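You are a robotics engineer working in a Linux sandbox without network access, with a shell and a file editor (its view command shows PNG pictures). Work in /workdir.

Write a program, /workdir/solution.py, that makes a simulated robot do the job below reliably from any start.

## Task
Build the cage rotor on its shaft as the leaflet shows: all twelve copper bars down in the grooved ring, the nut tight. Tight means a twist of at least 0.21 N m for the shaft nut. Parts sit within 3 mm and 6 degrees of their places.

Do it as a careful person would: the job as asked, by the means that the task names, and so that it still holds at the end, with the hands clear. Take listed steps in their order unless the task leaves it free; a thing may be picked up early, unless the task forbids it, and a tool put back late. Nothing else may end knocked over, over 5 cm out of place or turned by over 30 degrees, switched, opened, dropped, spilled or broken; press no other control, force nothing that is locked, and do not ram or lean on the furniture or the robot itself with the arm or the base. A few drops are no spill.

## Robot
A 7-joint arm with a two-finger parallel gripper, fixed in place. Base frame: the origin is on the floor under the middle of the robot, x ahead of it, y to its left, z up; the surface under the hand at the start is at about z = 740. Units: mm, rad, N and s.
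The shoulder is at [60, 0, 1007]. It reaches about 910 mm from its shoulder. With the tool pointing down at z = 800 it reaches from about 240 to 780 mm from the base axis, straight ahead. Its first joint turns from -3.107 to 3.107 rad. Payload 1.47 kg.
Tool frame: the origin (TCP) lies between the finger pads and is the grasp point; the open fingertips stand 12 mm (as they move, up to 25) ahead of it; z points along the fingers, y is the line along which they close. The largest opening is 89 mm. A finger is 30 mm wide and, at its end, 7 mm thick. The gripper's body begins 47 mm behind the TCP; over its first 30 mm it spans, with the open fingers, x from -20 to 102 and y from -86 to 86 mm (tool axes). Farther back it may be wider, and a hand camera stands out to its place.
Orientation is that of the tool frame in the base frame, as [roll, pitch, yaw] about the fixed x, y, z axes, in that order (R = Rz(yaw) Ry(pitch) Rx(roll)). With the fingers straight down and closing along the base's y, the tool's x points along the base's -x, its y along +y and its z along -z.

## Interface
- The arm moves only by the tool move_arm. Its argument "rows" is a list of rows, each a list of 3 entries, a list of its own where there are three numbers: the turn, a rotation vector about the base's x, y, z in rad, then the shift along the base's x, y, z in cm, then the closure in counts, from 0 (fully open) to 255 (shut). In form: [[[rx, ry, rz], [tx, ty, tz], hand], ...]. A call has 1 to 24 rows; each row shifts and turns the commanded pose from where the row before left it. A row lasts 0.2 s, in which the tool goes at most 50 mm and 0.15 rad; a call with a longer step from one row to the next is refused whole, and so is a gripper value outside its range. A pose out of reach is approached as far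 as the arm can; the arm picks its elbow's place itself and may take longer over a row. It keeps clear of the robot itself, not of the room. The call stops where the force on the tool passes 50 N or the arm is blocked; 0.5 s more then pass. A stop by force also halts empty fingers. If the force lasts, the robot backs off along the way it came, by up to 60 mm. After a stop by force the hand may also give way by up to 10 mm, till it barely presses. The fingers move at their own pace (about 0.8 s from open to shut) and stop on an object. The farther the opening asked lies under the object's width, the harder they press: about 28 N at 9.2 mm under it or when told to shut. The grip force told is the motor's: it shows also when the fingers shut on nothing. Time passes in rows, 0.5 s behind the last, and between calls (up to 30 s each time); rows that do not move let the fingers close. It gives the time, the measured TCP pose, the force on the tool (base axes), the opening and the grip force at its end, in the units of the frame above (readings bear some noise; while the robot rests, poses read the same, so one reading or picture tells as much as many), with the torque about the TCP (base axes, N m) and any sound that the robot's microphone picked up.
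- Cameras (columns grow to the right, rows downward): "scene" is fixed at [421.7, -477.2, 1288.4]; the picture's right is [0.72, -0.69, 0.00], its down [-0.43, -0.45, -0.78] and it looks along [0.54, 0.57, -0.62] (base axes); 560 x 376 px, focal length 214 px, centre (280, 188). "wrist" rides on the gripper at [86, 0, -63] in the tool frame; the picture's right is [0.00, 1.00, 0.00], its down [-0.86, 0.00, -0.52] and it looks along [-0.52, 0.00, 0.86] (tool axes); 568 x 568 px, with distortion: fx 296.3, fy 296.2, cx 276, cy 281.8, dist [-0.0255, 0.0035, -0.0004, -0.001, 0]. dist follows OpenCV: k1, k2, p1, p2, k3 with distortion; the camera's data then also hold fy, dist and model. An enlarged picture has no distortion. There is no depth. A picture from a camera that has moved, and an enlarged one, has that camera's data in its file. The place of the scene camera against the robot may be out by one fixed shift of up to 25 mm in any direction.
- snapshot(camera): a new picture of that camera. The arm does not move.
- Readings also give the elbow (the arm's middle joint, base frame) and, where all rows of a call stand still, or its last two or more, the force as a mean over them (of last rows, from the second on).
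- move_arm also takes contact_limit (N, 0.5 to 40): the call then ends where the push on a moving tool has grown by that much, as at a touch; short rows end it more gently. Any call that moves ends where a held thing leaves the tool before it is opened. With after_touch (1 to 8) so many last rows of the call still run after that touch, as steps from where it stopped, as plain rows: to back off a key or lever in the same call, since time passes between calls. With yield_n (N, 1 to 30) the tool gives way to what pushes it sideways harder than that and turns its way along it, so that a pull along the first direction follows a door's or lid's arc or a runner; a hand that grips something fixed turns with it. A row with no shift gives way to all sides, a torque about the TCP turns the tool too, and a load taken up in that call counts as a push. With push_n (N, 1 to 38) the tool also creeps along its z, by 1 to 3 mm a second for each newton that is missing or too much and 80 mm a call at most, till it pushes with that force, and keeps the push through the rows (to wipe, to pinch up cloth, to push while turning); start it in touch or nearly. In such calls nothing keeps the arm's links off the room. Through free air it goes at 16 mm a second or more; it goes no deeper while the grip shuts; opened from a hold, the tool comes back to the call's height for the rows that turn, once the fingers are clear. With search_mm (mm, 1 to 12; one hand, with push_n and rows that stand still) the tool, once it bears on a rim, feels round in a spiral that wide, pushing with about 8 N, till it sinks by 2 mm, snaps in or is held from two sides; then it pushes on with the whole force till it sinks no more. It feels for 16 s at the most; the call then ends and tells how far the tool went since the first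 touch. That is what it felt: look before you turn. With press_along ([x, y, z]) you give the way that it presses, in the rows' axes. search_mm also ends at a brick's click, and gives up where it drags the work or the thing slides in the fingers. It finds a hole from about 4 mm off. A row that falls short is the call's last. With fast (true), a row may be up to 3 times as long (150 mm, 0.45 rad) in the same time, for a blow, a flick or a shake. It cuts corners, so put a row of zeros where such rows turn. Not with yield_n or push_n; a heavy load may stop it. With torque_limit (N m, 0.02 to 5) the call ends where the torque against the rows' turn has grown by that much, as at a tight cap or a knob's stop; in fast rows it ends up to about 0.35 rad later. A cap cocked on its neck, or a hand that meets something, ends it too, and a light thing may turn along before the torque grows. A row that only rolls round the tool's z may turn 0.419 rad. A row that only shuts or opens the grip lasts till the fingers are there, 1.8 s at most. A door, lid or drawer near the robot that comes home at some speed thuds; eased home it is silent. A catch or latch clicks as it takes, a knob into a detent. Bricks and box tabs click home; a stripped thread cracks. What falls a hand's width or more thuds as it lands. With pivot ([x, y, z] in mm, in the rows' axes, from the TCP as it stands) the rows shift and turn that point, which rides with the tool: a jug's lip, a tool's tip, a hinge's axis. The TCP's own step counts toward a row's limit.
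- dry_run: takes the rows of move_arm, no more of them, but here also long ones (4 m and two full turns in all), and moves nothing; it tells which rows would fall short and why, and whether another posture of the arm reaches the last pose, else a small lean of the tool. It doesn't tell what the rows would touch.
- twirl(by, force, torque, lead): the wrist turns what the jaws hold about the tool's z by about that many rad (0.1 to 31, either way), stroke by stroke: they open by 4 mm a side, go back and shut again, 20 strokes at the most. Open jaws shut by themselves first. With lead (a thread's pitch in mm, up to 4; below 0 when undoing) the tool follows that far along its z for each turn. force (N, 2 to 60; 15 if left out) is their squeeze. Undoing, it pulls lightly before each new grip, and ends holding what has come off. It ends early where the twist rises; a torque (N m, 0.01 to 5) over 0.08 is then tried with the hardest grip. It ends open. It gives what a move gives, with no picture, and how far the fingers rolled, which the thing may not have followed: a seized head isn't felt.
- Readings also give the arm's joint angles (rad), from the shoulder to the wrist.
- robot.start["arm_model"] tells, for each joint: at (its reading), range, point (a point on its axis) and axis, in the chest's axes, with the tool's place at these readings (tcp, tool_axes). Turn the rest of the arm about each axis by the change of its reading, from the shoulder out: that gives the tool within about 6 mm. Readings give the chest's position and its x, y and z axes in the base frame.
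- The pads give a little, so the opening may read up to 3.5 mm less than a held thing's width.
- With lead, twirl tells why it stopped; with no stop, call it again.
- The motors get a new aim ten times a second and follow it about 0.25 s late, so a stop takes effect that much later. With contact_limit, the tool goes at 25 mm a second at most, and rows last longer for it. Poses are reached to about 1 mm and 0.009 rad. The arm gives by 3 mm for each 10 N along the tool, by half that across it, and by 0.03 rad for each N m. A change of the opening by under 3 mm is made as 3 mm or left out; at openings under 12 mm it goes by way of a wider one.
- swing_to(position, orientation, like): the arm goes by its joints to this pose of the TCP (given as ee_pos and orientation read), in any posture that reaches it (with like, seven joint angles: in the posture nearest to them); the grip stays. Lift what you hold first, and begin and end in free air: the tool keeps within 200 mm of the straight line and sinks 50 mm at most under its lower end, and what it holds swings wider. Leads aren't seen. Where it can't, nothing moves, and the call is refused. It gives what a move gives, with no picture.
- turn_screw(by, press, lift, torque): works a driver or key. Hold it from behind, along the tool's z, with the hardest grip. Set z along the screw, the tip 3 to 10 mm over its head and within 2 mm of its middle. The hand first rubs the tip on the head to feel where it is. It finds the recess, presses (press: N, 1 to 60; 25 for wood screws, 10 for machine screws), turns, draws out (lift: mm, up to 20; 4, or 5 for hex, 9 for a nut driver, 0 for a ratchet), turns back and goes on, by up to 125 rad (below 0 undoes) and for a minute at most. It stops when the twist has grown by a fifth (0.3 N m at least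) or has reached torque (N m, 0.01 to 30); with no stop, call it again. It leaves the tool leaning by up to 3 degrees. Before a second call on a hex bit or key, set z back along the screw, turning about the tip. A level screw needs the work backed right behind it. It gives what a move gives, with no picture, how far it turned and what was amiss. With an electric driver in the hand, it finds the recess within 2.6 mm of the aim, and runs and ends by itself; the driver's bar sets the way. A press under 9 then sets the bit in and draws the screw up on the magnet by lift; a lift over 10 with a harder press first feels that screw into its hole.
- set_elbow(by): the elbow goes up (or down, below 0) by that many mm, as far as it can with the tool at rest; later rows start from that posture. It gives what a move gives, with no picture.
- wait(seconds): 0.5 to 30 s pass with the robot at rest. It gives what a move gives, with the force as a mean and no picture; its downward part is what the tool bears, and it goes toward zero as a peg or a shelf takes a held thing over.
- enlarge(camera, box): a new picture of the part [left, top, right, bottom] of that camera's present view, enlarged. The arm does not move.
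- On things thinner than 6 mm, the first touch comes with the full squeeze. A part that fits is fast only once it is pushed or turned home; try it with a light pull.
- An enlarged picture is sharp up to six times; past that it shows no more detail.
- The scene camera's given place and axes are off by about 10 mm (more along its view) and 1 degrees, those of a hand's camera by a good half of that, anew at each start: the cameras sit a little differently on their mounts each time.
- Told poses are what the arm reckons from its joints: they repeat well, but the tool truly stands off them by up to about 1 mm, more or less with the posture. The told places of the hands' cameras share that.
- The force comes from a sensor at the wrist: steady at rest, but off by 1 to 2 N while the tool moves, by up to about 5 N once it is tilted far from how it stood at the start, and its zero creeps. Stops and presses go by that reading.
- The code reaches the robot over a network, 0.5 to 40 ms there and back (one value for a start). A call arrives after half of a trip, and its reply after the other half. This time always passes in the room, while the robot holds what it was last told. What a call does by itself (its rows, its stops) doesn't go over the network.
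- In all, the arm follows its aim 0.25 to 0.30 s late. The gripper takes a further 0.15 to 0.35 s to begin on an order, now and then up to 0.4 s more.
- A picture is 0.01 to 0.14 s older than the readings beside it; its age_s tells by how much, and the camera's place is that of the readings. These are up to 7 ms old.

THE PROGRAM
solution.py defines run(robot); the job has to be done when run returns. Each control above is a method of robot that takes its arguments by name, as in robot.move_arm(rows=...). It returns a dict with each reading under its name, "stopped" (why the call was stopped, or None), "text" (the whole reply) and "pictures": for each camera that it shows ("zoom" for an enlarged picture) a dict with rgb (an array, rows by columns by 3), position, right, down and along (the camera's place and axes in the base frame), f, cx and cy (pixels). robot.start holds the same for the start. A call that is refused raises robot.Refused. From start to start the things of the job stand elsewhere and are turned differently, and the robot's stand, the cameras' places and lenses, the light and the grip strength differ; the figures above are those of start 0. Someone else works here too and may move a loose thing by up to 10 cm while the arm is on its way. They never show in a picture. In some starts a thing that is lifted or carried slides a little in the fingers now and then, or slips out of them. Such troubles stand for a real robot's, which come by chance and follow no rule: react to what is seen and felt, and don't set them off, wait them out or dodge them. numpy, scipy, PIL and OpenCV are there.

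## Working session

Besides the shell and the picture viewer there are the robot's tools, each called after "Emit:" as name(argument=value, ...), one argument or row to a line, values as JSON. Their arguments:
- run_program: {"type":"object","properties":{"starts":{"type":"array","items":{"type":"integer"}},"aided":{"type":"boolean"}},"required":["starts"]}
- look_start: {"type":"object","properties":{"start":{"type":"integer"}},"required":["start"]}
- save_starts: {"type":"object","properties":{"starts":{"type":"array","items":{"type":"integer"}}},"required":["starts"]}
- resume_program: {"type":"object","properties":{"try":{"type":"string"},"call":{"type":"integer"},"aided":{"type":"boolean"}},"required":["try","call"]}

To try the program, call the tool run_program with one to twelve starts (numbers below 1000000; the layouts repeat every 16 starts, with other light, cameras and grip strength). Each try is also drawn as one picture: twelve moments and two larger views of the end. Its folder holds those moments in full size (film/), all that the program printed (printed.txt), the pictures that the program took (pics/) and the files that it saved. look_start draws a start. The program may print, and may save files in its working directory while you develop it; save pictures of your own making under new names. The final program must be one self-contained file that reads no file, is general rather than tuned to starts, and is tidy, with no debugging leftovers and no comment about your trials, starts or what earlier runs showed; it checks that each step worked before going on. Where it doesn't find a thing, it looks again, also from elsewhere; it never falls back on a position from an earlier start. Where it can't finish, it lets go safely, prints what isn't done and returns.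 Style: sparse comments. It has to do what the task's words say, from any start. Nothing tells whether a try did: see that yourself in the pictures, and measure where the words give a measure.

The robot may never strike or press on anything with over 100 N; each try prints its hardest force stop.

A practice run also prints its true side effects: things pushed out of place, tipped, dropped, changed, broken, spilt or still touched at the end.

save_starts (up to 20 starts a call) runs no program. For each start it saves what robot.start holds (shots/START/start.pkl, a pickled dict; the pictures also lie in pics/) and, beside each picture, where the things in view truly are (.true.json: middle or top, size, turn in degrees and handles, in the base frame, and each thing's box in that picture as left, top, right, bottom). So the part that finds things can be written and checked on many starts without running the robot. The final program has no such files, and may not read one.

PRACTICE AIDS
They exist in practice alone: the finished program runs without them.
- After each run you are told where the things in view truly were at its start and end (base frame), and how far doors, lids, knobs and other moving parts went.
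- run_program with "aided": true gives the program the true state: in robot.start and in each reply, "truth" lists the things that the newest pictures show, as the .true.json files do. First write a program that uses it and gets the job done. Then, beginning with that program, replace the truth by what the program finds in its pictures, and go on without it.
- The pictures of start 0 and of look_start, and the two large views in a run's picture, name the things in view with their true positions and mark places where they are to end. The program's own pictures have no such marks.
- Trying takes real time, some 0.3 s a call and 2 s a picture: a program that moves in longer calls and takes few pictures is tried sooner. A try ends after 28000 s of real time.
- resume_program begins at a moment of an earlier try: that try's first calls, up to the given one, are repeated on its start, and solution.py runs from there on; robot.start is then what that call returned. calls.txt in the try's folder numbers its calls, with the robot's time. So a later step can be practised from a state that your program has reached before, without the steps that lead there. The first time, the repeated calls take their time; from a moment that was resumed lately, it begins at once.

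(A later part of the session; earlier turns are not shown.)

```bash
cd /workdir; cat src/d_arm.py src/e_room.py
```

```text
# ---------------------------------------------------------------- arm

OPEN = 88.8
LEVERS = np.array([1, 1, 1, 50, 50, 50])
HOME, HOME_JOINTS = stance([430, 0, 1100], 0), np.array([0, -0.36, 0, 2.02, 0, 1.48, 0])


def finger_tip(opening):
    """How far the fingertips stand ahead of the TCP; the fingers swing on 55 mm links."""
    return np.sqrt(55.0 ** 2 - (opening / 2 - 8.9) ** 2) - 30.0


def closure_for(opening):
    return int(np.clip(round((OPEN - opening) / 0.35), 0, 255))


def spare_reach(q):
    """How far the wrist is from the arm's full stretch."""
    along = frame_of(q)[:3, 2]
    flange = q[:3] - 247 * along - SHOULDER
    axial = flange @ along
    return 650 - np.hypot(norm(flange - axial * along) - 76, axial)


def spare_roll(q):
    return 2.85 - 0.6 * norm(q[4:]) - abs(q[3] - azimuth(q))


def reachable(q, spare=8.0):
    flange = carry(frame_of(q), -247 * Z)
    return spare_reach(q) >= spare and spare_roll(q) >= 0 and norm((flange - SHOULDER)[:2]) > 210 + 70 * norm(q[4:]) ** 2


def pulled_in(q):
    while spare_reach(q) < 8 and norm(q[:2] - SHOULDER[:2]) > 250:
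        q = shifted(q, -3 * heading(azimuth(q)))
    return q


def stepped(corners, step, turn):
    """The stances after the first along the corners, at most a step and a turn apart."""
    way = []
    for a, b in zip(corners, corners[1:]):
        count = int(np.ceil(max(norm((b - a)[:3]) / step, (abs(b[3] - a[3]) + norm((b - a)[4:])) / turn) - 1e-6))
        way += [a + (b - a) * (i + 1) / count for i in range(count)]
    return way


class Arm:
    def __init__(self, robot):
        self.robot = robot
        self.closure = 0
        self.mount = np.zeros(6)
        self.lens = robot.start['pictures']['wrist']
        self.model = robot.start['arm_model']
        self.camera = inverse(self.tool_at(self.model['at'])) @ told_frame(self.lens)
        self.calls = 0  #D
        self.settle(robot.start)

    def settle(self, reply):
        """Takes the measured pose as the aim, as after any call that ended on its own."""
        self.reply = reply
        joints = reply['joint angles']
        self.aim = stance_of(self.tool, azimuth(self.tool[:3, 3]) - joints[6])

    @property
    def tool(self):
        return frame(self.reply['ee_pos'], Rotation.from_euler('xyz', self.reply['orientation']).as_matrix())

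    @property
    def opening(self):
        return self.reply['opening']

    @property
    def force(self):
        return np.array(self.reply['force'])

    def move(self, *goals, step=45.0, turn=0.145, rest=0, **options):
        """Goes through the stances; tells whether the last one was reached."""
        path = [self.aim, *stepped([self.aim, *goals], step, turn)]
        path += path[-1:] * (rest if len(path) > 1 else max(rest, 1))
        for first in range(0, len(path) - 1, 24):
            piece = path[first:first + 25]
            frames = [frame_of(q) for q in piece]
            rows = [[turn_of(b[:3, :3] @ a[:3, :3].T).tolist(), ((b - a)[:3, 3] / 10).tolist(), self.closure]
                    for a, b in zip(frames, frames[1:])]
            self.reply, self.aim = self.robot.move_arm(rows=rows, **options), piece[-1]
            error = inverse(frames[-1]) @ self.tool
            self.calls += 1  #D
            log(f"  #{self.calls} t{self.reply['time']:.0f} mv", self.aim, 'err', self.tool[:3, 3] - self.aim[:3], 'J', np.array(self.reply['joint angles']).round(1), 'F', self.force, 'op', self.opening, self.reply['finger_force'], *[l[:130] for l in self.reply['text'].split('\n') if l.split(':')[0] not in ('time', 'ee_pos', 'orientation', 'force', 'moment', 'opening', 'finger_force', 'joint angles', 'elbow', 'chest position', 'chest axes', 'mean force') and not l.startswith('joints allow')])  #D
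            if self.reply['stopped'] or norm(error[:3, 3]) > 8 or norm(turn_of(error[:3, :3])) > 0.06:
                self.settle(self.reply)
                if "row's line" in (self.reply['stopped'] or ''):
                    self.aim = min(stepped(piece, 0.1, 0.002) + piece[:1], key=lambda q: norm((q - self.aim) * LEVERS))
                return False
        return True

    def grip(self, opening):
        self.closure = closure_for(opening)
        self.move(rest=1)

    @property
    def wound_up(self):
        """Whether the upper arm or the forearm has drifted far round its own axis."""
        joints = self.reply['joint angles']
        return abs(joints[2]) > 0.8 or abs(joints[4]) > 1.2

    def tool_at(self, joints):
        model, pose = self.model, frame(SHOULDER[2] * Z)
        for point, axis, turn in zip(model['point'], model['axis'], np.subtract(joints, model['at'])):
            pose = pose @ frame(point, rotation(np.multiply(axis, turn))) @ inverse(frame(point))
        return pose @ frame(model['tcp'], np.transpose(model['tool_axes']))

    def swing(self, joints):
        pose = self.tool_at(joints)
        angles = Rotation.from_matrix(pose[:3, :3]).as_euler('xyz')
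        self.calls += 1  #D
        self.settle(self.robot.swing_to(position=pose[:3, 3].tolist(), orientation=angles.tolist(), like=joints.tolist()))
        log(f'  #{self.calls} swing', self.aim, self.reply['joint angles'])  #D

    def home(self):
        try:
            self.swing(HOME_JOINTS)
        except self.robot.Refused:
            for joints in np.linspace(self.reply['joint angles'], HOME_JOINTS, 7)[1:]:
                self.swing(joints)

    def picture(self, box=(0.4, 0.4, 0.6, 0.6)):
        """An undistorted part of the hand camera's view; its data also tell exactly where the tool stands."""
        rows, columns = self.lens['rgb'].shape[:2]
        box = np.round(np.multiply(box, [columns, rows, columns, rows])).astype(int).tolist()
        view = View(self.robot.enlarge(camera='wrist', box=box)['pictures']['zoom'], self.mount)
        view.tool, view.opening = view.told @ inverse(self.camera), self.opening
        drift = stance_of(view.tool, self.aim[3]) - self.aim  #D
        self.aim = stance_of(view.tool, self.aim[3])
        self.calls += 1  #D
        view.number = self.calls  #D
        log(f'  #{self.calls} pic drift', drift * [1, 1, 1, 100, 100, 100])  #D
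        return view

    def look(self, points, margin):
        """A picture that takes in the points, with a margin round each."""
        camera = mounted(self.tool @ self.camera, self.mount)
        seen = carry(inverse(camera), np.reshape(points, (-1, 3)))
        depth = np.maximum(seen[:, 2:], 30)
        size = np.array(self.lens['rgb'].shape[1::-1])
        middle = (seen[:, :2] / depth * self.lens['f'] + [self.lens['cx'], self.lens['cy']]) / size
        extra = margin * np.linalg.norm(seen, axis=1, keepdims=True) / depth ** 2 * self.lens['f'] / size
        low, high = (middle - extra).min(0), (middle + extra).max(0)
        half = np.clip((high - low).max() / 2, 1 / 12, 0.5)
        centre = np.clip((low + high) / 2, half, 1 - half)
        return self.picture(np.r_[centre - half, centre + half])


# ---------------------------------------------------------------- room for the hand

def block(*spans, step=10):
    axes = [np.linspace(low, high, int((high - low) / step) + 2) for low, high in spans]
    return np.stack(np.meshgrid(*axes), axis=-1).reshape(-1, 3)


def finger_points(opening):
    """Points that fill each finger, in the tool's frame."""
    half, tip = opening / 2, finger_tip(opening)
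    finger = np.vstack([block((-15, 15), (half, half + 7), (tip - 14, tip)),
                        block((-15, 15), (half, half + 13), (tip - 32, tip - 14)),
                        block((-17, 17), (half, half + 24), (tip - 48, tip - 32)),
                        block((-19, 19), (half, 58 + 0.65 * half), (-65, tip - 55))])
    return [finger, finger * [1, -1, 1]]


def hand_points(opening):
    body = [block((-20, 20), (-50, 50), (-55, -47)), block((-35, 35), (-52, 52), (-95, -80)),
            block((-62, -30), (-22, 22), (-95, -77)), block((35, 70), (-15, 15), (-95, -85)),
            block((70, 102), (-22, 22), (-85, -47)), block((-62, 50), (-55, 55), (-150, -145))]
    return np.vstack(finger_points(opening) + body)


def closing_points(opening, width):
    """The open hand, and the room that its pads sweep as they shut on that width."""
    swept = block((-15, 15), (width / 2 + 1, opening / 2), (finger_tip(width) - 1, finger_tip(width)), step=4)
    return np.vstack([hand_points(opening), swept, swept * [1, -1, 1]])


def fingers_in(view):
    """The part of the picture that the fingers cover."""
    mask = np.zeros(view.rgb.shape[:2], np.uint8)
    for finger in finger_points(view.opening):
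        pixels = view.project(carry(view.tool, finger[finger[:, 2] > -50] * [1.2, 1, 1] + 3 * Z))
        cv2.fillConvexPoly(mask, cv2.convexHull(pixels.astype(np.int32)), 1)
    return cv2.dilate(mask, np.ones((15, 15))) > 0


def part_points(kind):
    heights = np.linspace(-kind.height / 2, kind.height / 2, int(kind.height / 10) + 2)
    return np.vstack([circle(r, z, count=int(r / 1.5) + 3)[:, :3] for z in heights for r in (kind.radius, kind.bore / 2)])


def outside(side, top):
    return np.where((side > 0) & (top > 0), np.hypot(side, top), np.maximum(side, top))


def from_post(points, middle, radius, top):
    return outside(np.linalg.norm(points[..., :2] - middle[:2], axis=-1) - radius, points[..., 2] - top)


def from_box(points, pose, half, top):
    local = np.abs(carry(inverse(pose), points)[..., :2]) - half
    return outside(outside(local[..., 0], local[..., 1]), points[..., 2] - top)


def from_thing(points, thing):
    local = carry(inverse(thing.pose), points)
    return outside(np.hypot(local[..., 0], local[..., 1]) - thing.kind.radius, abs(local[..., 2]) - thing.kind.height / 2)


class Bench:
    """What is known to stand on the table."""

    def __init__(self):
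        self.fixture = self.rack = self.leaflet = None
        self.bare = self.outline = None
        self.rotor_top = CHUCK_TOP
        self.loose = []
        self.stock = set()
        self.refuted = []
        self.balked = []
        self.doubt = False

    @property
    def shaft(self):
        return self.fixture[:3, 3] * [1, 1, 0]

    def rack_hole(self, index):
        return carry(self.rack, RACK_HOLES[index])

    def lying(self, kind):
        return [thing for thing in self.loose if thing.kind is kind]

    def count(self, kind):
        return len(self.lying(kind)) + len(self.stock) * (kind is BAR)

    def unrefuted(self, kind, place):
        """Whether no close look has yet missed such a part at that place."""
        return all(other is not kind or norm((place - there)[:2]) > 6 for other, there in self.refuted)

    def balks_at(self, q):
        """How many grasps like this one have failed."""
        return sum(norm((q - other) * LEVERS) < 12 for other in self.balked)

    def map_table(self, views):
        self.bare = bare_table(views)
        known = [] if self.outline is None else self.outline.points[self.outline.vertices]
        self.outline = ConvexHull([*known, *carry(self.fixture, BOLTS)[:, :2], *SPOTS[self.bare, :2]])

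    def is_free(self, place, radius):
        """Whether the table was seen bare round the place, which lies near the fixture."""
        offset = place[:2] - self.shaft[:2]
        return offset[0] > -200 and abs(offset[1]) < 400 and self.bare[np.linalg.norm(SPOTS - place, axis=2) < radius].all()

    def headroom(self, points):
        """How far the points have to be raised to clear the shaft and the rotor."""
        radii = np.linalg.norm((points - self.shaft)[:, :2], axis=1)
        floor = np.select([radii < 8.5, radii < 10, radii < 31], [SHAFT_TOP + 3, THREAD_TOP + 1, self.rotor_top + 2], CHUCK_TOP)
        return (floor - points[:, 2]).max()

    def from_leaflet(self, points):
        local = carry(inverse(self.leaflet), points)
        return outside(0.3 * local[..., 2] - 0.95 * local[..., 0], np.maximum(abs(local[..., 1]) - 215, local[..., 2] - 320))

    def from_rotor(self, points):
        posts = (8.5, SHAFT_TOP), (33, CHUCK_TOP), (29, self.rotor_top)
        return np.min([from_post(points, self.shaft, radius, top) for radius, top in posts], axis=0)

    def from_parts(self, points, but=None):
        gaps = [from_post(points, bolt, 8, PLATE_TOP + 6) for bolt in carry(self.fixture, BOLTS)]
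        gaps += [from_thing(points, thing) for thing in self.loose if thing is not but]
        gaps += [from_post(points, self.rack_hole(i), 3, TABLE + 80) for i in self.stock if i != but]
        return np.min(gaps, axis=0)

    def distance(self, points, but=None):
        """The least distance from the points to anything but the table and the thing or rack hole named."""
        gaps = [self.from_rotor(points)]
        if self.leaflet is not None:
            gaps.append(self.from_leaflet(points))
        low = points[points[..., 2] < TABLE + 130]
        if len(low):
            gaps += [self.from_parts(low, but), from_box(low, self.fixture, (55, 65), PLATE_TOP)]
            if self.rack is not None:
                gaps.append(from_box(low, self.rack, RACK_HALF, RACK_TOP))
        return min(gap.min() for gap in gaps)

    def explains(self, eye, spots):
        """For spots on the table, whether the line of sight to them meets a known thing or passes the table's edge."""
        heights = np.r_[np.arange(2, 82, 4), np.arange(85, 152, 6)]
        rays = spots[:, None] + (eye - spots)[:, None] * (heights / (eye[2] - TABLE))[:, None]
        gaps = np.minimum(self.from_rotor(rays).min(1) - 1, self.from_parts(rays[:, :20]).min(1))
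        gaps = np.minimum(gaps, -(np.c_[spots[:, :2], np.ones(len(spots))] @ self.outline.equations.T).max(1) - 6)
        return (gaps if self.leaflet is None else np.minimum(gaps, self.from_leaflet(spots))) < 3

    def room(self, q, points, but=None):
        return self.distance(carry(frame_of(q), points), but)

    def route(self, start, goal, points):
        """The lowest way from one stance to another that keeps the points clear."""
        ends = [min(18, self.room(q, points)) - 1 for q in (start, goal)]
        hang = max(q[2] - carry(frame_of(q), points)[:, 2].min() for q in (start, goal))
        options = []
        for height in np.arange(TABLE + 88 + hang, 1200, 20):
            over = [np.r_[q[:2], max(q[2], height), q[3:]] for q in (start, goal)]
            way = [start, *(pulled_in(q) for q in stepped([start, *over, goal], 45, 0.145)[:-1]), goal]
            spare = []
            for q in stepped(way, 15, 0.1):
                away = [norm((q - end)[:2]) for end in (start, goal)]
                spare.append(self.room(q, points) - min(27, *np.add(ends, 0.5 * np.array(away))))
            options.append((min(spare, default=0), -height, way[1:]))
            if options[-1][0] >= 0:
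                break
        return max(options, key=lambda option: option[0] + 0.01 * option[1], default=(0, 0, [goal]))[2]
```

```bash
cd /workdir; cat src/f_job.py
```

```text
# ---------------------------------------------------------------- handling

BAR_GRIP, BAR_ASIDE = 25.0, 7.0
STIFFNESS = 6.7
PAST_SHAFT = np.radians(36)  # at this tilt the shaft passes between the palm and the camera
LOOKOUTS = (0, 380), (0.25, 460), (-0.27, 300), (0.6, 340), (-0.55, 440)
DITHER = [(0, 0, 0)] + [sign * np.array(step) for step in ((0.7, 0, 0.02), (0, 0.8, 0.05), (1.5, 0, 0.09), (0, 1.8, 0.035),
                                                           (3, 0, 0.13), (4.5, 0, 0.07)) for sign in (1, -1)]


class Lost(Failed):
    """A thing isn't where it was last seen, or has left the hand."""


def seat_tilt(kind):
    """The grooved ring has no guide on its way down, so it is carried all the way."""
    return PAST_SHAFT if kind is GROOVED else 0.0


def ring_grasp(thing, yaw, tilt):
    """The stance that takes a flat ring by its rim, with the pads' lowest corner just off the table."""
    kind = thing.kind
    tip, gap = finger_tip(2 * kind.radius), min(kind.gap, 1.5) if tilt else kind.gap
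    corner = tip * np.sin(tilt) - 15 * np.cos(tilt)
    ahead = corner + min(15 * np.cos(tilt), 0.25 * kind.height / max(np.tan(tilt), 1e-6))
    rise = gap - kind.height / 2 + tip * np.cos(tilt) + 15 * np.sin(tilt)
    return stance(thing.place - ahead * heading(yaw) + rise * Z, yaw, tilt)


def cross_grasp(bar, yaw, tilt, along):
    """The stance that takes a fallen bar across, that far from its middle toward the camera."""
    axis = bar.pose[:3, 2] * np.sign(bar.pose[:3, 2] @ heading(yaw))
    return ring_grasp(Thing(LYING_BAR, upright(bar.place + along * axis)), yaw, tilt)


def gripping(point, held_at, yaw, tilt):
    """The stance that has the point at a given place in the tool's frame."""
    q = stance(point, yaw, tilt)
    return shifted(q, -frame_of(q)[:3, :3] @ held_at)


class Hand:
    """Moves about the bench, looks at things, takes them and puts them down."""

    def __init__(self, robot):
        self.robot, self.arm, self.bench = robot, Arm(robot), Bench()
        self.held = None
        self.key = self.holes = 0.0

    def hole(self, index):
        return self.bench.shaft + HOLE_CIRCLE * heading(self.holes + HOLE_ANGLES[index])

    # ------------------------------------------------------------ moving

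    def load(self):
        points = hand_points(self.arm.opening)
        return np.vstack([points, carry(self.held.pose, part_points(self.held.kind))]) if self.held else points

    def holds(self, kind):
        return abs(self.arm.opening - 2 * kind.radius + 0.5) < 3.5

    def check_hold(self):
        if self.held and not self.holds(self.held.kind):
            kind, self.held = self.held.kind, None
            raise Lost(f'the {kind.name} has left the hand')

    def go(self, *goals, **options):
        done = self.arm.move(*goals, **options)
        self.check_hold()
        return done

    def feel(self, *goals, limit=8, step=5):
        """Goes slowly through the stances and stops at a touch."""
        return self.go(*goals, step=step, contact_limit=limit, rest=1)

    def travel(self, goal):
        for _ in range(3):
            if self.go(*self.bench.route(self.arm.aim, goal, self.load()), rest=1):
                return
            self.unwind()
        raise Failed('the arm cannot get there')

    def unwind(self):
        """Brings the arm back to its plain posture, in free air."""
        log('UNWIND', self.arm.reply['joint angles'])  #D
        self.rise_to(SHAFT_TOP + 70)
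        self.go(*(pulled_in(q) for q in stepped([self.arm.aim, HOME], 45, 0.145)))
        self.arm.home()
        self.check_hold()

    def straighten(self):
        if self.arm.wound_up:
            self.unwind()

    def rise(self, by):
        self.go(*(pulled_in(q) for q in stepped([self.arm.aim, shifted(self.arm.aim, by * Z)], 45, 1)), rest=1)

    def rise_to(self, height):
        """Goes up till all of the hand and its load is over that height."""
        missing = height - carry(frame_of(self.arm.aim), self.load())[:, 2].min()
        if missing > 0:
            self.rise(missing)

    def holding(self, pose):
        """The stance that puts the held part at the pose."""
        return stance_of(pose @ inverse(self.held.pose))

    def shut_on(self, thing):
        pose, opening = inverse(frame_of(self.arm.aim)) @ thing.pose, self.arm.opening
        pose[1, 3] = 0
        self.arm.grip(2 * thing.kind.radius - 11)
        if not self.holds(thing.kind):
            self.arm.grip(opening)
            self.bench.balked.append(self.arm.aim)
            raise Lost(f'the fingers did not shut on the {thing.kind.name}')
        self.held = Thing(thing.kind, pose)

    def let_go(self):
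        width, self.held = 2 * self.held.kind.radius, None
        self.arm.grip(width + 9)

    # ------------------------------------------------------------ looking round

    def overview(self, turn, radius):
        views, self.arm.closure = [], 0
        self.straighten()
        for angle in sorted(np.array([0.38, -0.15, -0.68]) + turn, key=lambda a: a * np.sign(-self.arm.aim[1])):
            goal = stance(np.r_[SHOULDER[:2], 1100] + radius * heading(angle), angle, 0.62)
            if self.bench.fixture is None:
                self.arm.move(goal, rest=1)
            else:
                self.travel(goal)
            views += [self.arm.picture(box) for box in ((0, 0, 0.58, 0.58), (0.42, 0, 1, 0.58), (0.25, 0.35, 0.75, 0.85))]
        return views

    def find_fixture(self, views):
        found = [entry for view in views for entry in fixtures_in(view)]
        if not found:
            return False
        pose = max(found, key=lambda entry: entry[0])[1]
        fixture = upright(np.r_[pose[:2, 3], TABLE], bearing(pose[:, 0]))
        shaft, sights = fixture[:3, 3] * [1, 1, 0], []
        side = np.sign(self.arm.aim[3] - azimuth(shaft)) or 1
        for turn, back, up in ((2.6, 0, 60), (1.3, 30, 60), (0, 0, 75), (0, 40, 60), (-1.3, -10, 85), (-2.6, 40, 60)):
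            yaw = azimuth(shaft) + side * turn
            self.arm.move(pulled_in(stance(shaft + (SHAFT_TOP + up) * Z + back * heading(yaw), yaw)), rest=1)
            sights.append(self.arm.look([shaft + SHAFT_TOP * Z, shaft + PLATE_TOP * Z], np.array([[30], [75]])))
        self.bench.fixture = calibrate(sights, fixture)
        if self.bench.fixture is None:
            self.arm.mount[:] = 0
            return False
        self.key = self.holes = key_bearing(sights, self.bench.fixture)
        log('key at', np.degrees(self.key))  #D
        return True

    def take_stock(self, views):
        bench = self.bench
        bench.map_table(views)
        if bench.leaflet is None:
            bench.leaflet = leaflet_in(views, bench.shaft)
        racks = [entry for view in views for entry in racks_in(view)]
        if racks:
            pose = max(racks, key=lambda entry: entry[0])[1]
            bench.rack = upright(np.r_[pose[:2, 3], RACK_TOP], bearing(pose[:, 0]))
            holes = map(bench.rack_hole, range(12))
            bench.stock = {i for i, hole in enumerate(holes) if stands_in(views, hole) and bench.unrefuted(BAR, hole)}
        bench.loose, bench.doubt = [], False
        things = [thing for view in views for thing in flat_parts(view) if thing.score > 0.75]
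        bench.loose = distinct([t for t in things if bench.distance(t.place[None]) > 8 and bench.unrefuted(t.kind, t.place)])
        log('rack', bench.rack[:3, 3], bench.stock, 'loose', [(t.kind.name[:5], t.place[:2].round(1).tolist(), round(t.score, 2)) for t in bench.loose])  #D

    def sight(self, place, turn):
        """A picture of the place, with the camera turned that far round it from the far side."""
        self.straighten()
        for tilt in np.linspace(0, 0.8, 9):
            q = stance(place, azimuth(place), tilt) + [0, 0, 0, turn, 0, 0]
            q = shifted(q, frame_of(q)[:3, :3] @ [30, 0, -200])
            if reachable(q) and self.bench.room(q, self.load()) > 25:
                break
        self.travel(pulled_in(np.r_[q[:2], max(q[2], SHAFT_TOP + 45), q[3:]]))
        return self.arm.look(place + 20 * Z, 100)

    def hunt(self, kind, count, views):
        """Looks closely at what the views leave unexplained, till the count of parts is known."""
        bench, visited = self.bench, []
        places = [place for view in views for place in strange_patches(view, kind, bench.explains)[1]]
        places = [place for place in places if 260 < norm((place - SHOULDER)[:2]) < 900]
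        places.sort(key=lambda place: -sum(np.exp(-norm(place - other) / 40) for other in places))
        log('hunt', kind.name, np.array(places)[:, :2].round().tolist() if places else None)  #D
        for place in places:
            if bench.count(kind) < count and len(visited) < 5 and all(norm(place - other) > 70 for other in visited):
                visited.append(place)
                sights = [self.sight(place, turn) for turn in (2.0, 0.0, -2.0)]
                thing = fit_fallen(sights, [strange_patches(view, kind, bench.explains)[0] for view in sights], kind, place)
                if thing.score > 0.63:
                    bench.loose.append(thing)

    def find(self, kind, count):
        """Makes sure that one of the count parts that are left is known; looks again from elsewhere if need be."""
        bench = self.bench
        for lookout in LOOKOUTS:
            if bench.count(kind) and not bench.doubt:
                return
            views = self.overview(*lookout)
            if bench.fixture is not None or self.find_fixture(views):
                self.take_stock(views)
                if bench.count(kind) < count:
                    self.hunt(kind, count, views)
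        if not bench.count(kind):
            raise Failed('the fixture was not found' if bench.fixture is None else f'no {kind.name} was found')

    # ------------------------------------------------------------ looking closely

    def look_at_flat(self, thing):
        """Corrects a flat part's pose from close by."""
        kind = thing.kind
        view = self.arm.look(thing.place, kind.radius + 16)
        seen = fit_flat(view, kind, thing.place, 8)
        if seen.score > 0.6:
            seen = judged(view, kind, refine(view, part_shape(kind), seen.pose, MOVE_TURN, 0.4))
        log('flat', kind.name, seen.place, seen.place - thing.place, seen.score)  #D
        if seen.score < 0.7:
            self.bench.refuted.append((kind, thing.place))
            raise Lost(f'the {kind.name} is not where it was')
        thing.pose = upright(np.r_[seen.place[:2], thing.place[2]], bearing(seen.pose[:, 0]))
        if kind is PACK:
            marks = keyway_marks(view, seen.pose)
            log('   keyway', np.sort(marks)[::-1][:3])  #D
            thing.pose = thing.pose @ upright([0, 0, 0], HOLE_ANGLES[marks.argmax()])

    def picture_of_held(self):
        expected = self.arm.tool @ self.held.pose
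        if self.held.kind is BAR:
            return self.arm.look(carry(expected, [40 * Z, -60 * Z]), 9)
        return self.arm.look(expected[:3, 3], self.held.kind.radius + 12)

    def look_in_hand(self):
        """Corrects the held part's pose in the hand."""
        kind, view = self.held.kind, self.picture_of_held()
        threaded = norm((carry(view.tool, self.held.place) - self.bench.shaft)[:2]) < 20
        seen = fit_held_bar(view, self.held.pose) if kind is BAR else fit_held_ring(view, kind, self.held.pose, threaded)
        pose = inverse(view.tool) @ seen.pose
        log('in hand', kind.name, seen.score, pose[:3, 3], pose[:3, 3] - self.held.place, np.degrees(turn_of(pose[:3, :3] @ self.held.pose[:3, :3].T)), 'SLIDE' * (norm(pose[:3, 3] - self.held.place) > 2.5))  #D
        if seen.score > 0.55:
            self.held.pose = pose

    def look_at_foot(self):
        """A bar that bears on the stack beside its hole has its foot where the line of sight meets the stack."""
        view = self.picture_of_held()
        expected = view.tool @ self.held.pose
        seen, contrast = foot_in_sight(view, expected)
        foot = view.on_plane(view.project(seen), STACK_TOP)[0]
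        off_hole = min(norm((foot - self.hole(index))[:2]) for index in range(12))
        log('   foot', foot - carry(expected, -37 * Z), 'off hole', off_hole, contrast)  #D
        if contrast > 0.55 and off_hole > 1.5 and norm(foot - carry(expected, -37 * Z)) < 12:
            self.held.pose = inverse(view.tool) @ swung_to(foot, expected, view.tool)

    # ------------------------------------------------------------ taking and putting down

    def grasps(self, thing, tilt):
        """Stances at that tilt which close the fingers across the part, each with what it costs later on."""
        if thing.kind is BAR:
            for yaw, along in itertools.product(bearing(thing.pose[:, 2]) + np.array([0, np.pi]), (27, 13, 0, -13, -27)):
                q = cross_grasp(thing, yaw, tilt, along)
                yield q, 0 if self.fit_to_seat(thing, q) else 8
            return
        level = tilt_of(thing.pose) < 0.1
        for yaw in azimuth(thing.place) + np.arange(-2.8, 2.81, 0.14) if level else bearing(thing.pose[:, 2]) + np.array([0, np.pi]):
            q = ring_grasp(thing, yaw, tilt)
            at_shaft = abs(wrap(q[3] + self.key - bearing(thing.pose[:, 0]) - azimuth(self.bench.shaft)))
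            if thing.kind is not PACK or not self.fit_to_seat(thing, q):
                yield q, 0
            elif at_shaft < 2.7:
                yield q, 0.4 * at_shaft

    @staticmethod
    def fit_to_seat(thing, grasp):
        """Whether a part taken with this grasp can go onto the rotor as it is."""
        if thing.kind is BAR:
            middle = carry(inverse(frame_of(grasp)), thing.place)
            return norm(middle - [0, 0, 22]) > 22 and middle[0] < 0 and middle[2] > 20
        return not thing.fallen and abs(norm(grasp[4:]) - seat_tilt(thing.kind)) < 0.01

    def choose_grasp(self, thing):
        """The stance and opening with the most room, with the tilt that the shaft asks for if the arm can; or None."""
        width, options = 2 * thing.kind.radius, []
        hands = {slack: closing_points(width + slack, width) for slack in (16, 8)}
        for rank, tilt in enumerate([0 if thing.fallen else seat_tilt(thing.kind), *np.radians([0, 12, 20, 28, 34, 40, 46, 52])]):
            detour = 8 + 4 * tilt if rank else 0
            if options and min(option[0] for option in options) < detour:
                break
            for q, later in self.grasps(thing, tilt):
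                if reachable(q, 10) and reachable(shifted(q, 30 * Z), 10):
                    for slack, points in hands.items():
                        room = self.bench.room(q, points, thing)
                        cost = detour + later + 20 * self.bench.balks_at(q) + 0.6 * abs(q[3] - azimuth(q)) + 2 * (slack < 10) + max(0, 8 - room)
                        if room > -1.5 * thing.fallen:
                            options.append((cost + 30 * (room < 1 - thing.fallen), room, q, width + slack))
        if not options:
            return None
        best = min(options, key=lambda option: option[0])
        log('grasp', thing.kind.name, *best)  #D
        return best[2:]

    def hover(self, thing, height):
        chosen = self.choose_grasp(thing)
        if chosen is None:
            raise Lost(f'there is no room round the {thing.kind.name}')
        self.arm.closure = closure_for(chosen[1])
        self.travel(pulled_in(shifted(chosen[0], height * Z)))
        return chosen[0]

    def reach_flat(self, thing):
        self.hover(thing, 90)
        self.look_at_flat(thing)
        grasp = self.hover(thing, 50)
        if not self.feel(shifted(grasp, 30 * Z), grasp):
            self.bench.balked.append(grasp)
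            raise Lost(f'something is in the way of the {thing.kind.name}')
        self.look_at_flat(thing)
        grasp = ring_grasp(thing, grasp[3], norm(grasp[4:]))
        if norm((grasp - self.arm.aim)[:3]) > 1.5:
            self.feel(grasp)
        return grasp

    def reach_fallen(self, thing):
        """For a bar, the fingertips go down to what it lies on."""
        grasp = self.hover(thing, 50)
        self.feel(shifted(grasp, 30 * Z), shifted(grasp, -3 * Z * (thing.kind is BAR)), limit=4, step=3)
        self.arm.picture()
        if self.arm.aim[2] > grasp[2] + (3 if thing.kind is BAR else 6):
            self.bench.balked.append(grasp)
            raise Lost(f'something is in the way of the {thing.kind.name}')
        if thing.kind is BAR and thing.pose[:3, 2] @ heading(grasp[3]) < 0:
            thing.pose = thing.pose @ np.diag([1.0, -1, -1, 1])
        return grasp

    def drags(self, thing):
        """Stances that press the shut fingertips on top of the part, each with a shift that frees it and their merit."""
        bench, hand, part = self.bench, hand_points(0), carry(thing.pose, part_points(thing.kind))
        if thing.kind is BAR:
            spots = carry(thing.pose, np.outer([-32, -16, 0, 16, 32], Z)) + 3 * Z
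        else:
            spots = [part[part[:, 2] > part[:, 2].max() - 2].mean(0)]
        for shift in (45 * heading(angle) for angle in np.arange(12) * np.pi / 6):
            gaps = [bench.distance(part + share * shift + Z, thing) for share in (0, 0.15, 0.3, 0.5, 0.75, 1)]
            if min(gaps) < min(gaps[0], 0) - 1 or norm((thing.place + shift - SHOULDER)[:2]) > max(700, norm((thing.place - SHOULDER)[:2])):
                continue
            gain = min(30, gaps[-1]) + 0.3 * min(70, bench.from_rotor(part + shift).min())
            for spot, tilt, turn in itertools.product(spots, (0.02, 0.35, 0.7, -0.25), np.arange(-2.4, 2.5, 0.4)):
                q = gripping(spot, [-12 * np.sign(tilt), 0, finger_tip(0)], azimuth(spot) + turn, tilt)
                way = [shifted(q, by) for by in (0 * Z, 30 * Z, shift / 2, shift)]
                if all(reachable(at) and bench.room(at, hand, thing) > 1.5 for at in way):
                    yield gain + 0.05 * (spot - thing.place) @ unit(shift) - 5 * abs(tilt) - 15 * bench.balks_at(q), q, shift

    def drag(self, thing):
        """Draws a part that the fingers cannot get round into the open."""
        merit, q, shift = max(self.drags(thing), key=lambda option: option[0], default=(0, None, None))
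        log('drag', thing.kind.name, merit, q, shift)  #D
        if q is None:
            raise Lost(f'there is no way to take the {thing.kind.name}')
        self.arm.closure = closure_for(0)
        self.travel(shifted(q, 30 * Z))
        self.feel(shifted(q, -5 * Z), limit=3, step=3)
        self.go(shifted(self.arm.aim, shift), step=3, push_n=4, press_along=[0, 0, -1])
        self.bench.balked.append(q)
        self.bench.doubt = True
        self.rise_to(SHAFT_TOP + 10)

    def take(self, kind, count, near_yaw=0.0):
        """Takes one of the count parts that are left as the rotor asks for, by way of a better spot if need be."""
        bench = self.bench
        for _ in range(8):
            self.find(kind, count)
            self.straighten()
            things = sorted(bench.lying(kind), key=lambda t: -1 if t.fallen else norm(t.place - SHOULDER) + 2000 * (1 - t.score))
            thing = next(filter(self.choose_grasp, things), None)
            if thing is None and kind is BAR and bench.stock:
                return self.take_from_rack(near_yaw)
            if thing is None:
                self.drag(things[0])
                continue
            grasp = self.reach_fallen(thing) if thing.fallen else self.reach_flat(thing)
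            bench.loose.remove(thing)
            self.shut_on(thing)
            self.rise(30)
            if self.fit_to_seat(thing, grasp):
                return None
            self.set_down()
        raise Failed(f'the {kind.name} cannot be taken the right way')

    def free_spots(self, radius):
        """Places on the table within easy reach, the near and roomy ones first."""
        spots = []
        for distance, angle in itertools.product(np.arange(440, 660, 25), np.arange(-0.9, 0.7, 0.06)):
            place = np.r_[SHOULDER[:2], TABLE] + distance * heading(angle)
            room = self.bench.distance(np.array([place + 5 * Z, place + 60 * Z]))
            if room > radius + 25 and self.bench.is_free(place, radius + 20):
                spots.append((norm((place - self.arm.aim[:3])[:2]) + 6 * max(0, 110 - room), place))
        return [place for _, place in sorted(spots, key=lambda spot: spot[0])]

    def resting(self, place):
        """How far from flat the held part can be laid on the place, and the stance for it; or None."""
        kind, options = self.held.kind, []
        part, hand = carry(self.held.pose, part_points(kind)), hand_points(2 * kind.radius)
        for tilt in np.radians(np.arange(-30, 59, 2)):
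            q = gripping(place, self.held.place, azimuth(place), tilt)
            part_low, hand_low = (carry(frame_of(q), points)[:, 2].min() for points in (part, hand))
            fall, up = max(0, part_low - hand_low + 1), (frame_of(q) @ self.held.pose)[2, 2]
            askew = np.arcsin(abs(up)) if kind is BAR else np.arccos(up if kind is GROOVED else abs(up))
            options.append((askew + 0.02 * fall, shifted(q, (TABLE - part_low + fall) * Z)))
        usable = (option for option in sorted(options, key=lambda option: option[0]) if reachable(option[1]))
        best = next(usable, None)
        return best if best and self.bench.room(best[1], hand_points(2 * kind.radius + 10)) > 12 else None

    def set_down(self):
        """Puts the held part on a free spot, as flat as the hand allows."""
        kind = self.held.kind
        self.look_in_hand()
        spots = self.free_spots(max(kind.radius, kind.height / 2))
        options = list(itertools.islice(filter(None, map(self.resting, spots)), 12))
        if not options:
            raise Failed('there is no free spot on the table')
        least = min(askew for askew, _ in options)
        askew, q = next(option for option in options if option[0] < least + 0.03)
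        log('set down', kind.name, askew, q)  #D
        self.travel(shifted(q, 25 * Z))
        self.feel(shifted(q, -2 * Z), limit=4, step=3)
        pose = frame_of(q) @ self.held.pose
        self.let_go()
        self.rise(40)
        if kind is BAR or askew > 0.15:
            self.bench.doubt = True
        else:
            self.bench.loose.append(Thing(kind, upright(np.r_[pose[:2, 3], TABLE + kind.height / 2], bearing(pose[:, 0])), 1.0))

    # ------------------------------------------------------------ bars in the rack

    def bar_grasp(self, top, index, near_yaw):
        points, options = hand_points(17), []
        for tilt in np.radians([0, 7, 14, 21, 28, 35]):
            for turn in np.arange(-2.8, 2.81, 0.1):
                q = gripping(top, [-BAR_ASIDE, 0, finger_tip(6) - BAR_GRIP], azimuth(top) + turn, tilt)
                if reachable(q) and reachable(shifted(q, 40 * Z)):
                    room = self.bench.room(q, points, index)
                    options.append((abs(q[3] - near_yaw) + 30 * tilt + 3 * max(0, 5 - room), q))
            if options and min(option[0] for option in options) < 6 + 30 * tilt:
                break
        if not options:
            raise Failed('a bar stands out of reach')
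        return min(options, key=lambda option: option[0])[1]

    def take_from_rack(self, near_yaw):
        bench = self.bench
        index = min(bench.stock, key=lambda i: norm(bench.rack_hole(i)[:2] - SHOULDER[:2]))
        top = bench.rack_hole(index) + (BAR_IN_RACK + BAR.height - RACK_TOP) * Z
        grasp = self.bar_grasp(top, index, near_yaw)
        self.arm.closure = closure_for(17)
        self.travel(shifted(grasp, 38 * Z))
        bar = fit_standing_bar(self.arm.look([top, top - 50 * Z], 10), top, RACK_TOP, grid((0, 6, 0.5), (1, 6, 0.5)), SLIDE)
        log('bar', index, bar.place + 37 * Z - top, bar.score, grasp[3:])  #D
        if bar.score < 0.5:
            bench.refuted.append((BAR, top))
            raise Lost('a bar is not where it was')
        grasp = shifted(grasp, bar.place + 37 * Z - top)
        if not self.feel(shifted(grasp, 25 * Z), grasp, limit=6):
            raise Lost('something is in the way of a bar')
        self.arm.picture()
        bench.stock.discard(index)
        self.shut_on(bar)
        self.rise(40)

    # ------------------------------------------------------------ feeding parts in

    def feed(self, wanted, entry, engaged, lowest):
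        """Lowers the held part from the entry to lowest(), or till it binds under the height where it is engaged.

        wanted(height) is the stance that has the part's underside there. Tells whether it went in.
        """
        def bottom():
            return carry(frame_of(self.arm.aim) @ self.held.pose, -self.held.kind.height / 2 * Z)[2]

        self.travel(wanted(SHAFT_TOP + 18))
        self.look_in_hand()
        self.go(wanted(max(bottom(), SHAFT_TOP + 10)), rest=1)
        free, deepest, tries = self.arm.force, np.inf, 0
        if not self.feel(wanted(entry + 4)):
            self.rise(5)
        while tries < len(DITHER):
            if self.held.kind is not BAR or deepest == np.inf and bottom() > entry:
                self.look_in_hand()
            else:
                self.arm.picture()
            floor, (along, across, turn) = lowest(), DITHER[tries]
            goal = floor if bottom() < floor + 60 else bottom() - 42
            give = (self.arm.force - free) * [1, 1, 0] / STIFFNESS
            aside = np.r_[give + rotation(self.arm.aim[3] * Z) @ [along, across, 0], turn * bool(self.held.kind.hole), 0, 0]
            log('   feed from', bottom(), 'to', goal, 'fix', (wanted(bottom()) - self.arm.aim) * LEVERS, 'aside', aside)  #D
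            if self.feel(wanted(bottom()) + aside, wanted(goal) + aside, step=4) and goal > floor:
                continue
            if bottom() < max(floor + 2, engaged):
                return True
            log('TOUCH at', bottom(), self.arm.force - free)  #D
            tries = 0 if bottom() + 3 < deepest < np.inf else tries + 1
            if self.held.kind is BAR:
                self.look_at_foot()
            deepest = min(deepest, bottom())
            self.rise(3)
        return False
```

```bash
cd /workdir; cat dev/s.py dev/t9.py dev/m.py dev/resume.py dev/off.py dev/ed.py; for s in 17 19 22 27; do ls runs/016_start$s/pics | tail -8; done
```

```text
from off import *
import pickle,re
def state(run):
    f=sorted(glob.glob(f'/workdir/runs/{run}/state_*.pkl'),key=lambda f:int(f[:-4].split('_')[-1]))[1]
    st=pickle.load(open(f,'rb')); return st['arm'][2]['camera'],st['arm'][2]['mount'],st['bench'][2]['fixture'][:3,3]*[1,1,0],st['holes']
def opening_at(run,n):
    L=open(f'/workdir/runs/{run}/log.txt').read(); m=re.findall(r' op ([\d.]+)',L[:L.index(f'#{n} pic')]); return float(m[-1]) if m else 88.8
def view(run,n):
    cam,m,_,_=state(run); v=View(pic(bycall(run)[n]),m); v.tool=v.told@inverse(cam); v.opening=opening_at(run,n); return v
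if __name__=='__main__':
  for run,grip,aside in (('008_start0',14,5),('010_start1',19,7),('010_start2',19,7)):
    L=open(f'/workdir/runs/{run}/log.txt').read().split('\n')
    ns=[int(re.search(r'#(\d+)',L[i-1]).group(1)) for i,l in enumerate(L) if l.startswith(('bar in hand','in hand copper'))]
    held=frame([-aside,0,finger_tip(6)-grip+37],np.diag([1.,-1,-1]))
    for n in ns[::1 if run=='010_start1' else 3]:
        v=view(run,n); t=time.time(); s=fit_held(v,BAR,held); c=inverse(v.tool)@s.pose
        print(run,n,round(s.score,2),carry(c,37*Z)-carry(held,37*Z),carry(c,-37*Z)-carry(held,-37*Z),round(time.time()-t,1))
  run='010_start11'; v=view(run,42); shaft=state(run)[2]
  t=time.time(); s=fit_on_shaft(v,GROOVED,upright(shaft+789*Z),107); print(s.score,s.place,np.degrees(tilt_of(s.pose)),time.time()-t)
  run='008_start0'; shaft,holes=state(run)[2:]
  for n,kind,seat in ((41,GROOVED,784),(59,PACK,794),(131,PACK,836),(334,DRILLED,850),(361,COLLAR,850),(41,PACK,794),(59,PACK,808),(104,PACK,836),(317,DRILLED,850),(334,COLLAR,850),(361,NUT,875)):
    v=view(run,n); w=upright(shaft+(seat+kind.height/2)*Z,holes); out=[]
    for reach in (3,SHAFT_TOP-seat):
        t=time.time(); s=fit_on_shaft(v,kind,w,reach); out+=[round(s.score,2),s.place-w[:3,3],round(time.time()-t,1)]
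    print(n,kind.name,*out)
from s import *
def load(run,n):
    def back(v):
        if isinstance(v, tuple) and v and isinstance(v[0], str) and v[0] == 'KIND':
            return next(k for k in (GROOVED, PACK, BAR, DRILLED, COLLAR, NUT) if k.name == v[1])
        if isinstance(v, tuple) and v and isinstance(v[0], str) and v[0] == 'OBJ':
            o = object.__new__(getattr(sol,v[1])); o.__dict__.update({k: back(x) for k, x in v[2].items()}); return o
        if isinstance(v, list): return [back(x) for x in v]
        if isinstance(v, dict): return {k: back(x) for k, x in v.items()}
        return v
    job=object.__new__(Job); job.__dict__.update(back(pickle.load(open(f'/workdir/runs/{run}/state_{n}.pkl','rb'))))
    job.bench.__dict__.setdefault('refuted',[]); job.bench.__dict__.setdefault('balked',[]); job.bench.__dict__.setdefault('outline',None)
    return job
if __name__=='__main__':
    run='011_start3'; job=load(run,337); b=job.bench
    views=[view(run,n) for n in (340,341,342,344,345,346,348,349,350)]
    for kind in (BAR,PACK,COLLAR):
        t=time.time(); print(kind.name,[np.array(strange_patches(v,kind,b.explains)[1]).round().tolist() for v in views],time.time()-t)
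    vs=[view(run,n) for n in (340,345,349)]
    t=time.time(); th=fit_fallen(vs,[strange_patches(v,BAR,b.explains)[0] for v in vs],BAR,np.array([660,-150,745.])); print(time.time()-t)
    b.loose.append(th); g=job.choose_grasp(th); print(job.fit_to_seat(th,g[0]))
    if th.pose[:3,2]@heading(g[0][3])<0: th.pose=th.pose@np.diag([1.,-1,-1,1])
    job.held=Thing(BAR,inverse(frame_of(g[0]))@th.pose); print(job.held.pose)
    t=time.time(); i,yaw=job.choose_hole(min(job.empty)); print(job.bar_over(job.hole(i),yaw,850),time.time()-t)
    job.arm.aim=g[0]; t=time.time(); print(job.resting(job.free_spots(37)[0]),time.time()-t)
import sys, cv2, numpy as np, glob
# montage: m.py out cols size files...
out, cols, size = sys.argv[1], int(sys.argv[2]), int(sys.argv[3])
ims=[]
for f in sys.argv[4:]:
    x=cv2.imread(f); s=size/max(x.shape[:2]); x=cv2.resize(x,None,fx=s,fy=s,interpolation=cv2.INTER_AREA if s<1 else cv2.INTER_CUBIC)
    y=np.zeros((size,size,3),np.uint8); y[:x.shape[0],:x.shape[1]]=x[:size,:size]
    cv2.putText(y,f.split('/')[-1][:-4],(3,14),0,0.5,(0,255,255),1); ims.append(y)
while len(ims)%cols: ims.append(np.zeros_like(ims[0]))
cv2.imwrite(out,np.vstack([np.hstack(ims[i:i+cols]) for i in range(0,len(ims),cols)]))
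# resume.py RUN CALL [body.py] : builds solution.py that goes on from that checkpoint
import sys, base64, subprocess
run, call = sys.argv[1:3]
blob = base64.b64encode(open(f'/workdir/runs/{run}/state_{call}.pkl','rb').read()).decode()
body = open(sys.argv[3]).read() if len(sys.argv) > 3 else "def body(job):\n    job.build()\n"
open('/workdir/dev/_r.py','w').write(f'''
{body}

def run(robot):
    import pickle, base64
    def back(v):
        if isinstance(v, tuple) and v and isinstance(v[0], str) and v[0] == 'KIND':
            return next(k for k in (GROOVED, PACK, BAR, DRILLED, COLLAR, NUT) if k.name == v[1])
        if isinstance(v, tuple) and v and isinstance(v[0], str) and v[0] == 'OBJ':
            o = object.__new__(globals()[v[1]]); o.__dict__.update({{k: back(x) for k, x in v[2].items()}}); return o
        if isinstance(v, list): return [back(x) for x in v]
        if isinstance(v, dict): return {{k: back(x) for k, x in v.items()}}
        return v
    job = object.__new__(Job)
    job.__dict__.update(back(pickle.loads(base64.b64decode("{blob}"))))
    job.robot = job.arm.robot = robot
    job.arm.reply = robot.start
    if 'ee_pos' not in robot.start: job.arm.reply = robot.wait(seconds=0.5); job.arm.calls += 1
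    job.bench.__dict__.setdefault('refuted', [])
    for t in job.bench.loose: t.__dict__.setdefault('fallen', False)
    body(job)
''')
subprocess.run(['python3','/workdir/build.py','/workdir/dev/_r.py'])
import json, glob, time, sys, numpy as np, cv2
import sol
from sol import *
np.set_printoptions(precision=2,suppress=True,linewidth=200)
sol.log=lambda *w: print(*[round(float(x),3) if isinstance(x,(float,np.floating)) else x for x in w])
def pic(f):
    c=json.load(open(f[:-4]+'.json')); c['rgb']=cv2.imread(f)[...,::-1]; return c
def zooms(run): return sorted(glob.glob(f'/workdir/runs/{run}/pics/*zoom.png'),key=lambda f:int(f.split('/')[-1].split('_')[0]))
def bycall(run):
    import re
    L=open(f'/workdir/runs/{run}/log.txt').read()
    return dict(zip([int(x) for x in re.findall(r'#(\d+) pic',L)],zooms(run)))
def mount_of(run):
    import re
    l=[l for l in open(f'/workdir/runs/{run}/log.txt') if l.startswith('mount')][-1]
    v=[np.array(x.split(),float) for x in re.findall(r'\[([^\]]*)\]',l)[:3]]
    return np.r_[v[0],v[1]/100],v[2]
def overlay(view,items,s=1):
    im=cv2.resize(np.ascontiguousarray(view.rgb[...,::-1]).astype(np.uint8),None,fx=s,fy=s,interpolation=cv2.INTER_CUBIC)
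    for shape,pose in items:
        for c in curves_at(view,shape,pose):
            for u in view.project(placed(c,pose)[0]): cv2.circle(im,tuple(int(x) for x in np.clip(((u+0.5)*s-0.5)*16,-1e5,1e5)),10,(0,255,0),-1,cv2.LINE_AA,4)
    return im
def sub(path, old, new, count=1):
    t=open(path).read(); assert t.count(old)>=1, (path, old); open(path,'w').write(t.replace(old,new) if count==0 else t.replace(old,new,count))
def cut(path, start, end, new):
    t=open(path).read(); a=t.index(start); b=t.index(end,a); open(path,'w').write(t[:a]+new+t[b:])
C,A,R,F,G=('/workdir/src/'+n+'.py' for n in ('c_find','d_arm','e_room','f_job','g_build'))
H,V='/workdir/src/a_head.py','/workdir/src/b_view.py'
680_zoom.json
680_zoom.png
684_zoom.json
684_zoom.png
686_zoom.json
686_zoom.png
688_zoom.json
688_zoom.png
477_zoom.json
477_zoom.png
481_zoom.json
481_zoom.png
483_zoom.json
483_zoom.png
485_zoom.json
485_zoom.png
440_zoom.json
440_zoom.png
444_zoom.json
444_zoom.png
446_zoom.json
446_zoom.png
448_zoom.json
448_zoom.png
434_zoom.json
434_zoom.png
438_zoom.json
438_zoom.png
440_zoom.json
440_zoom.png
442_zoom.json
442_zoom.png
```

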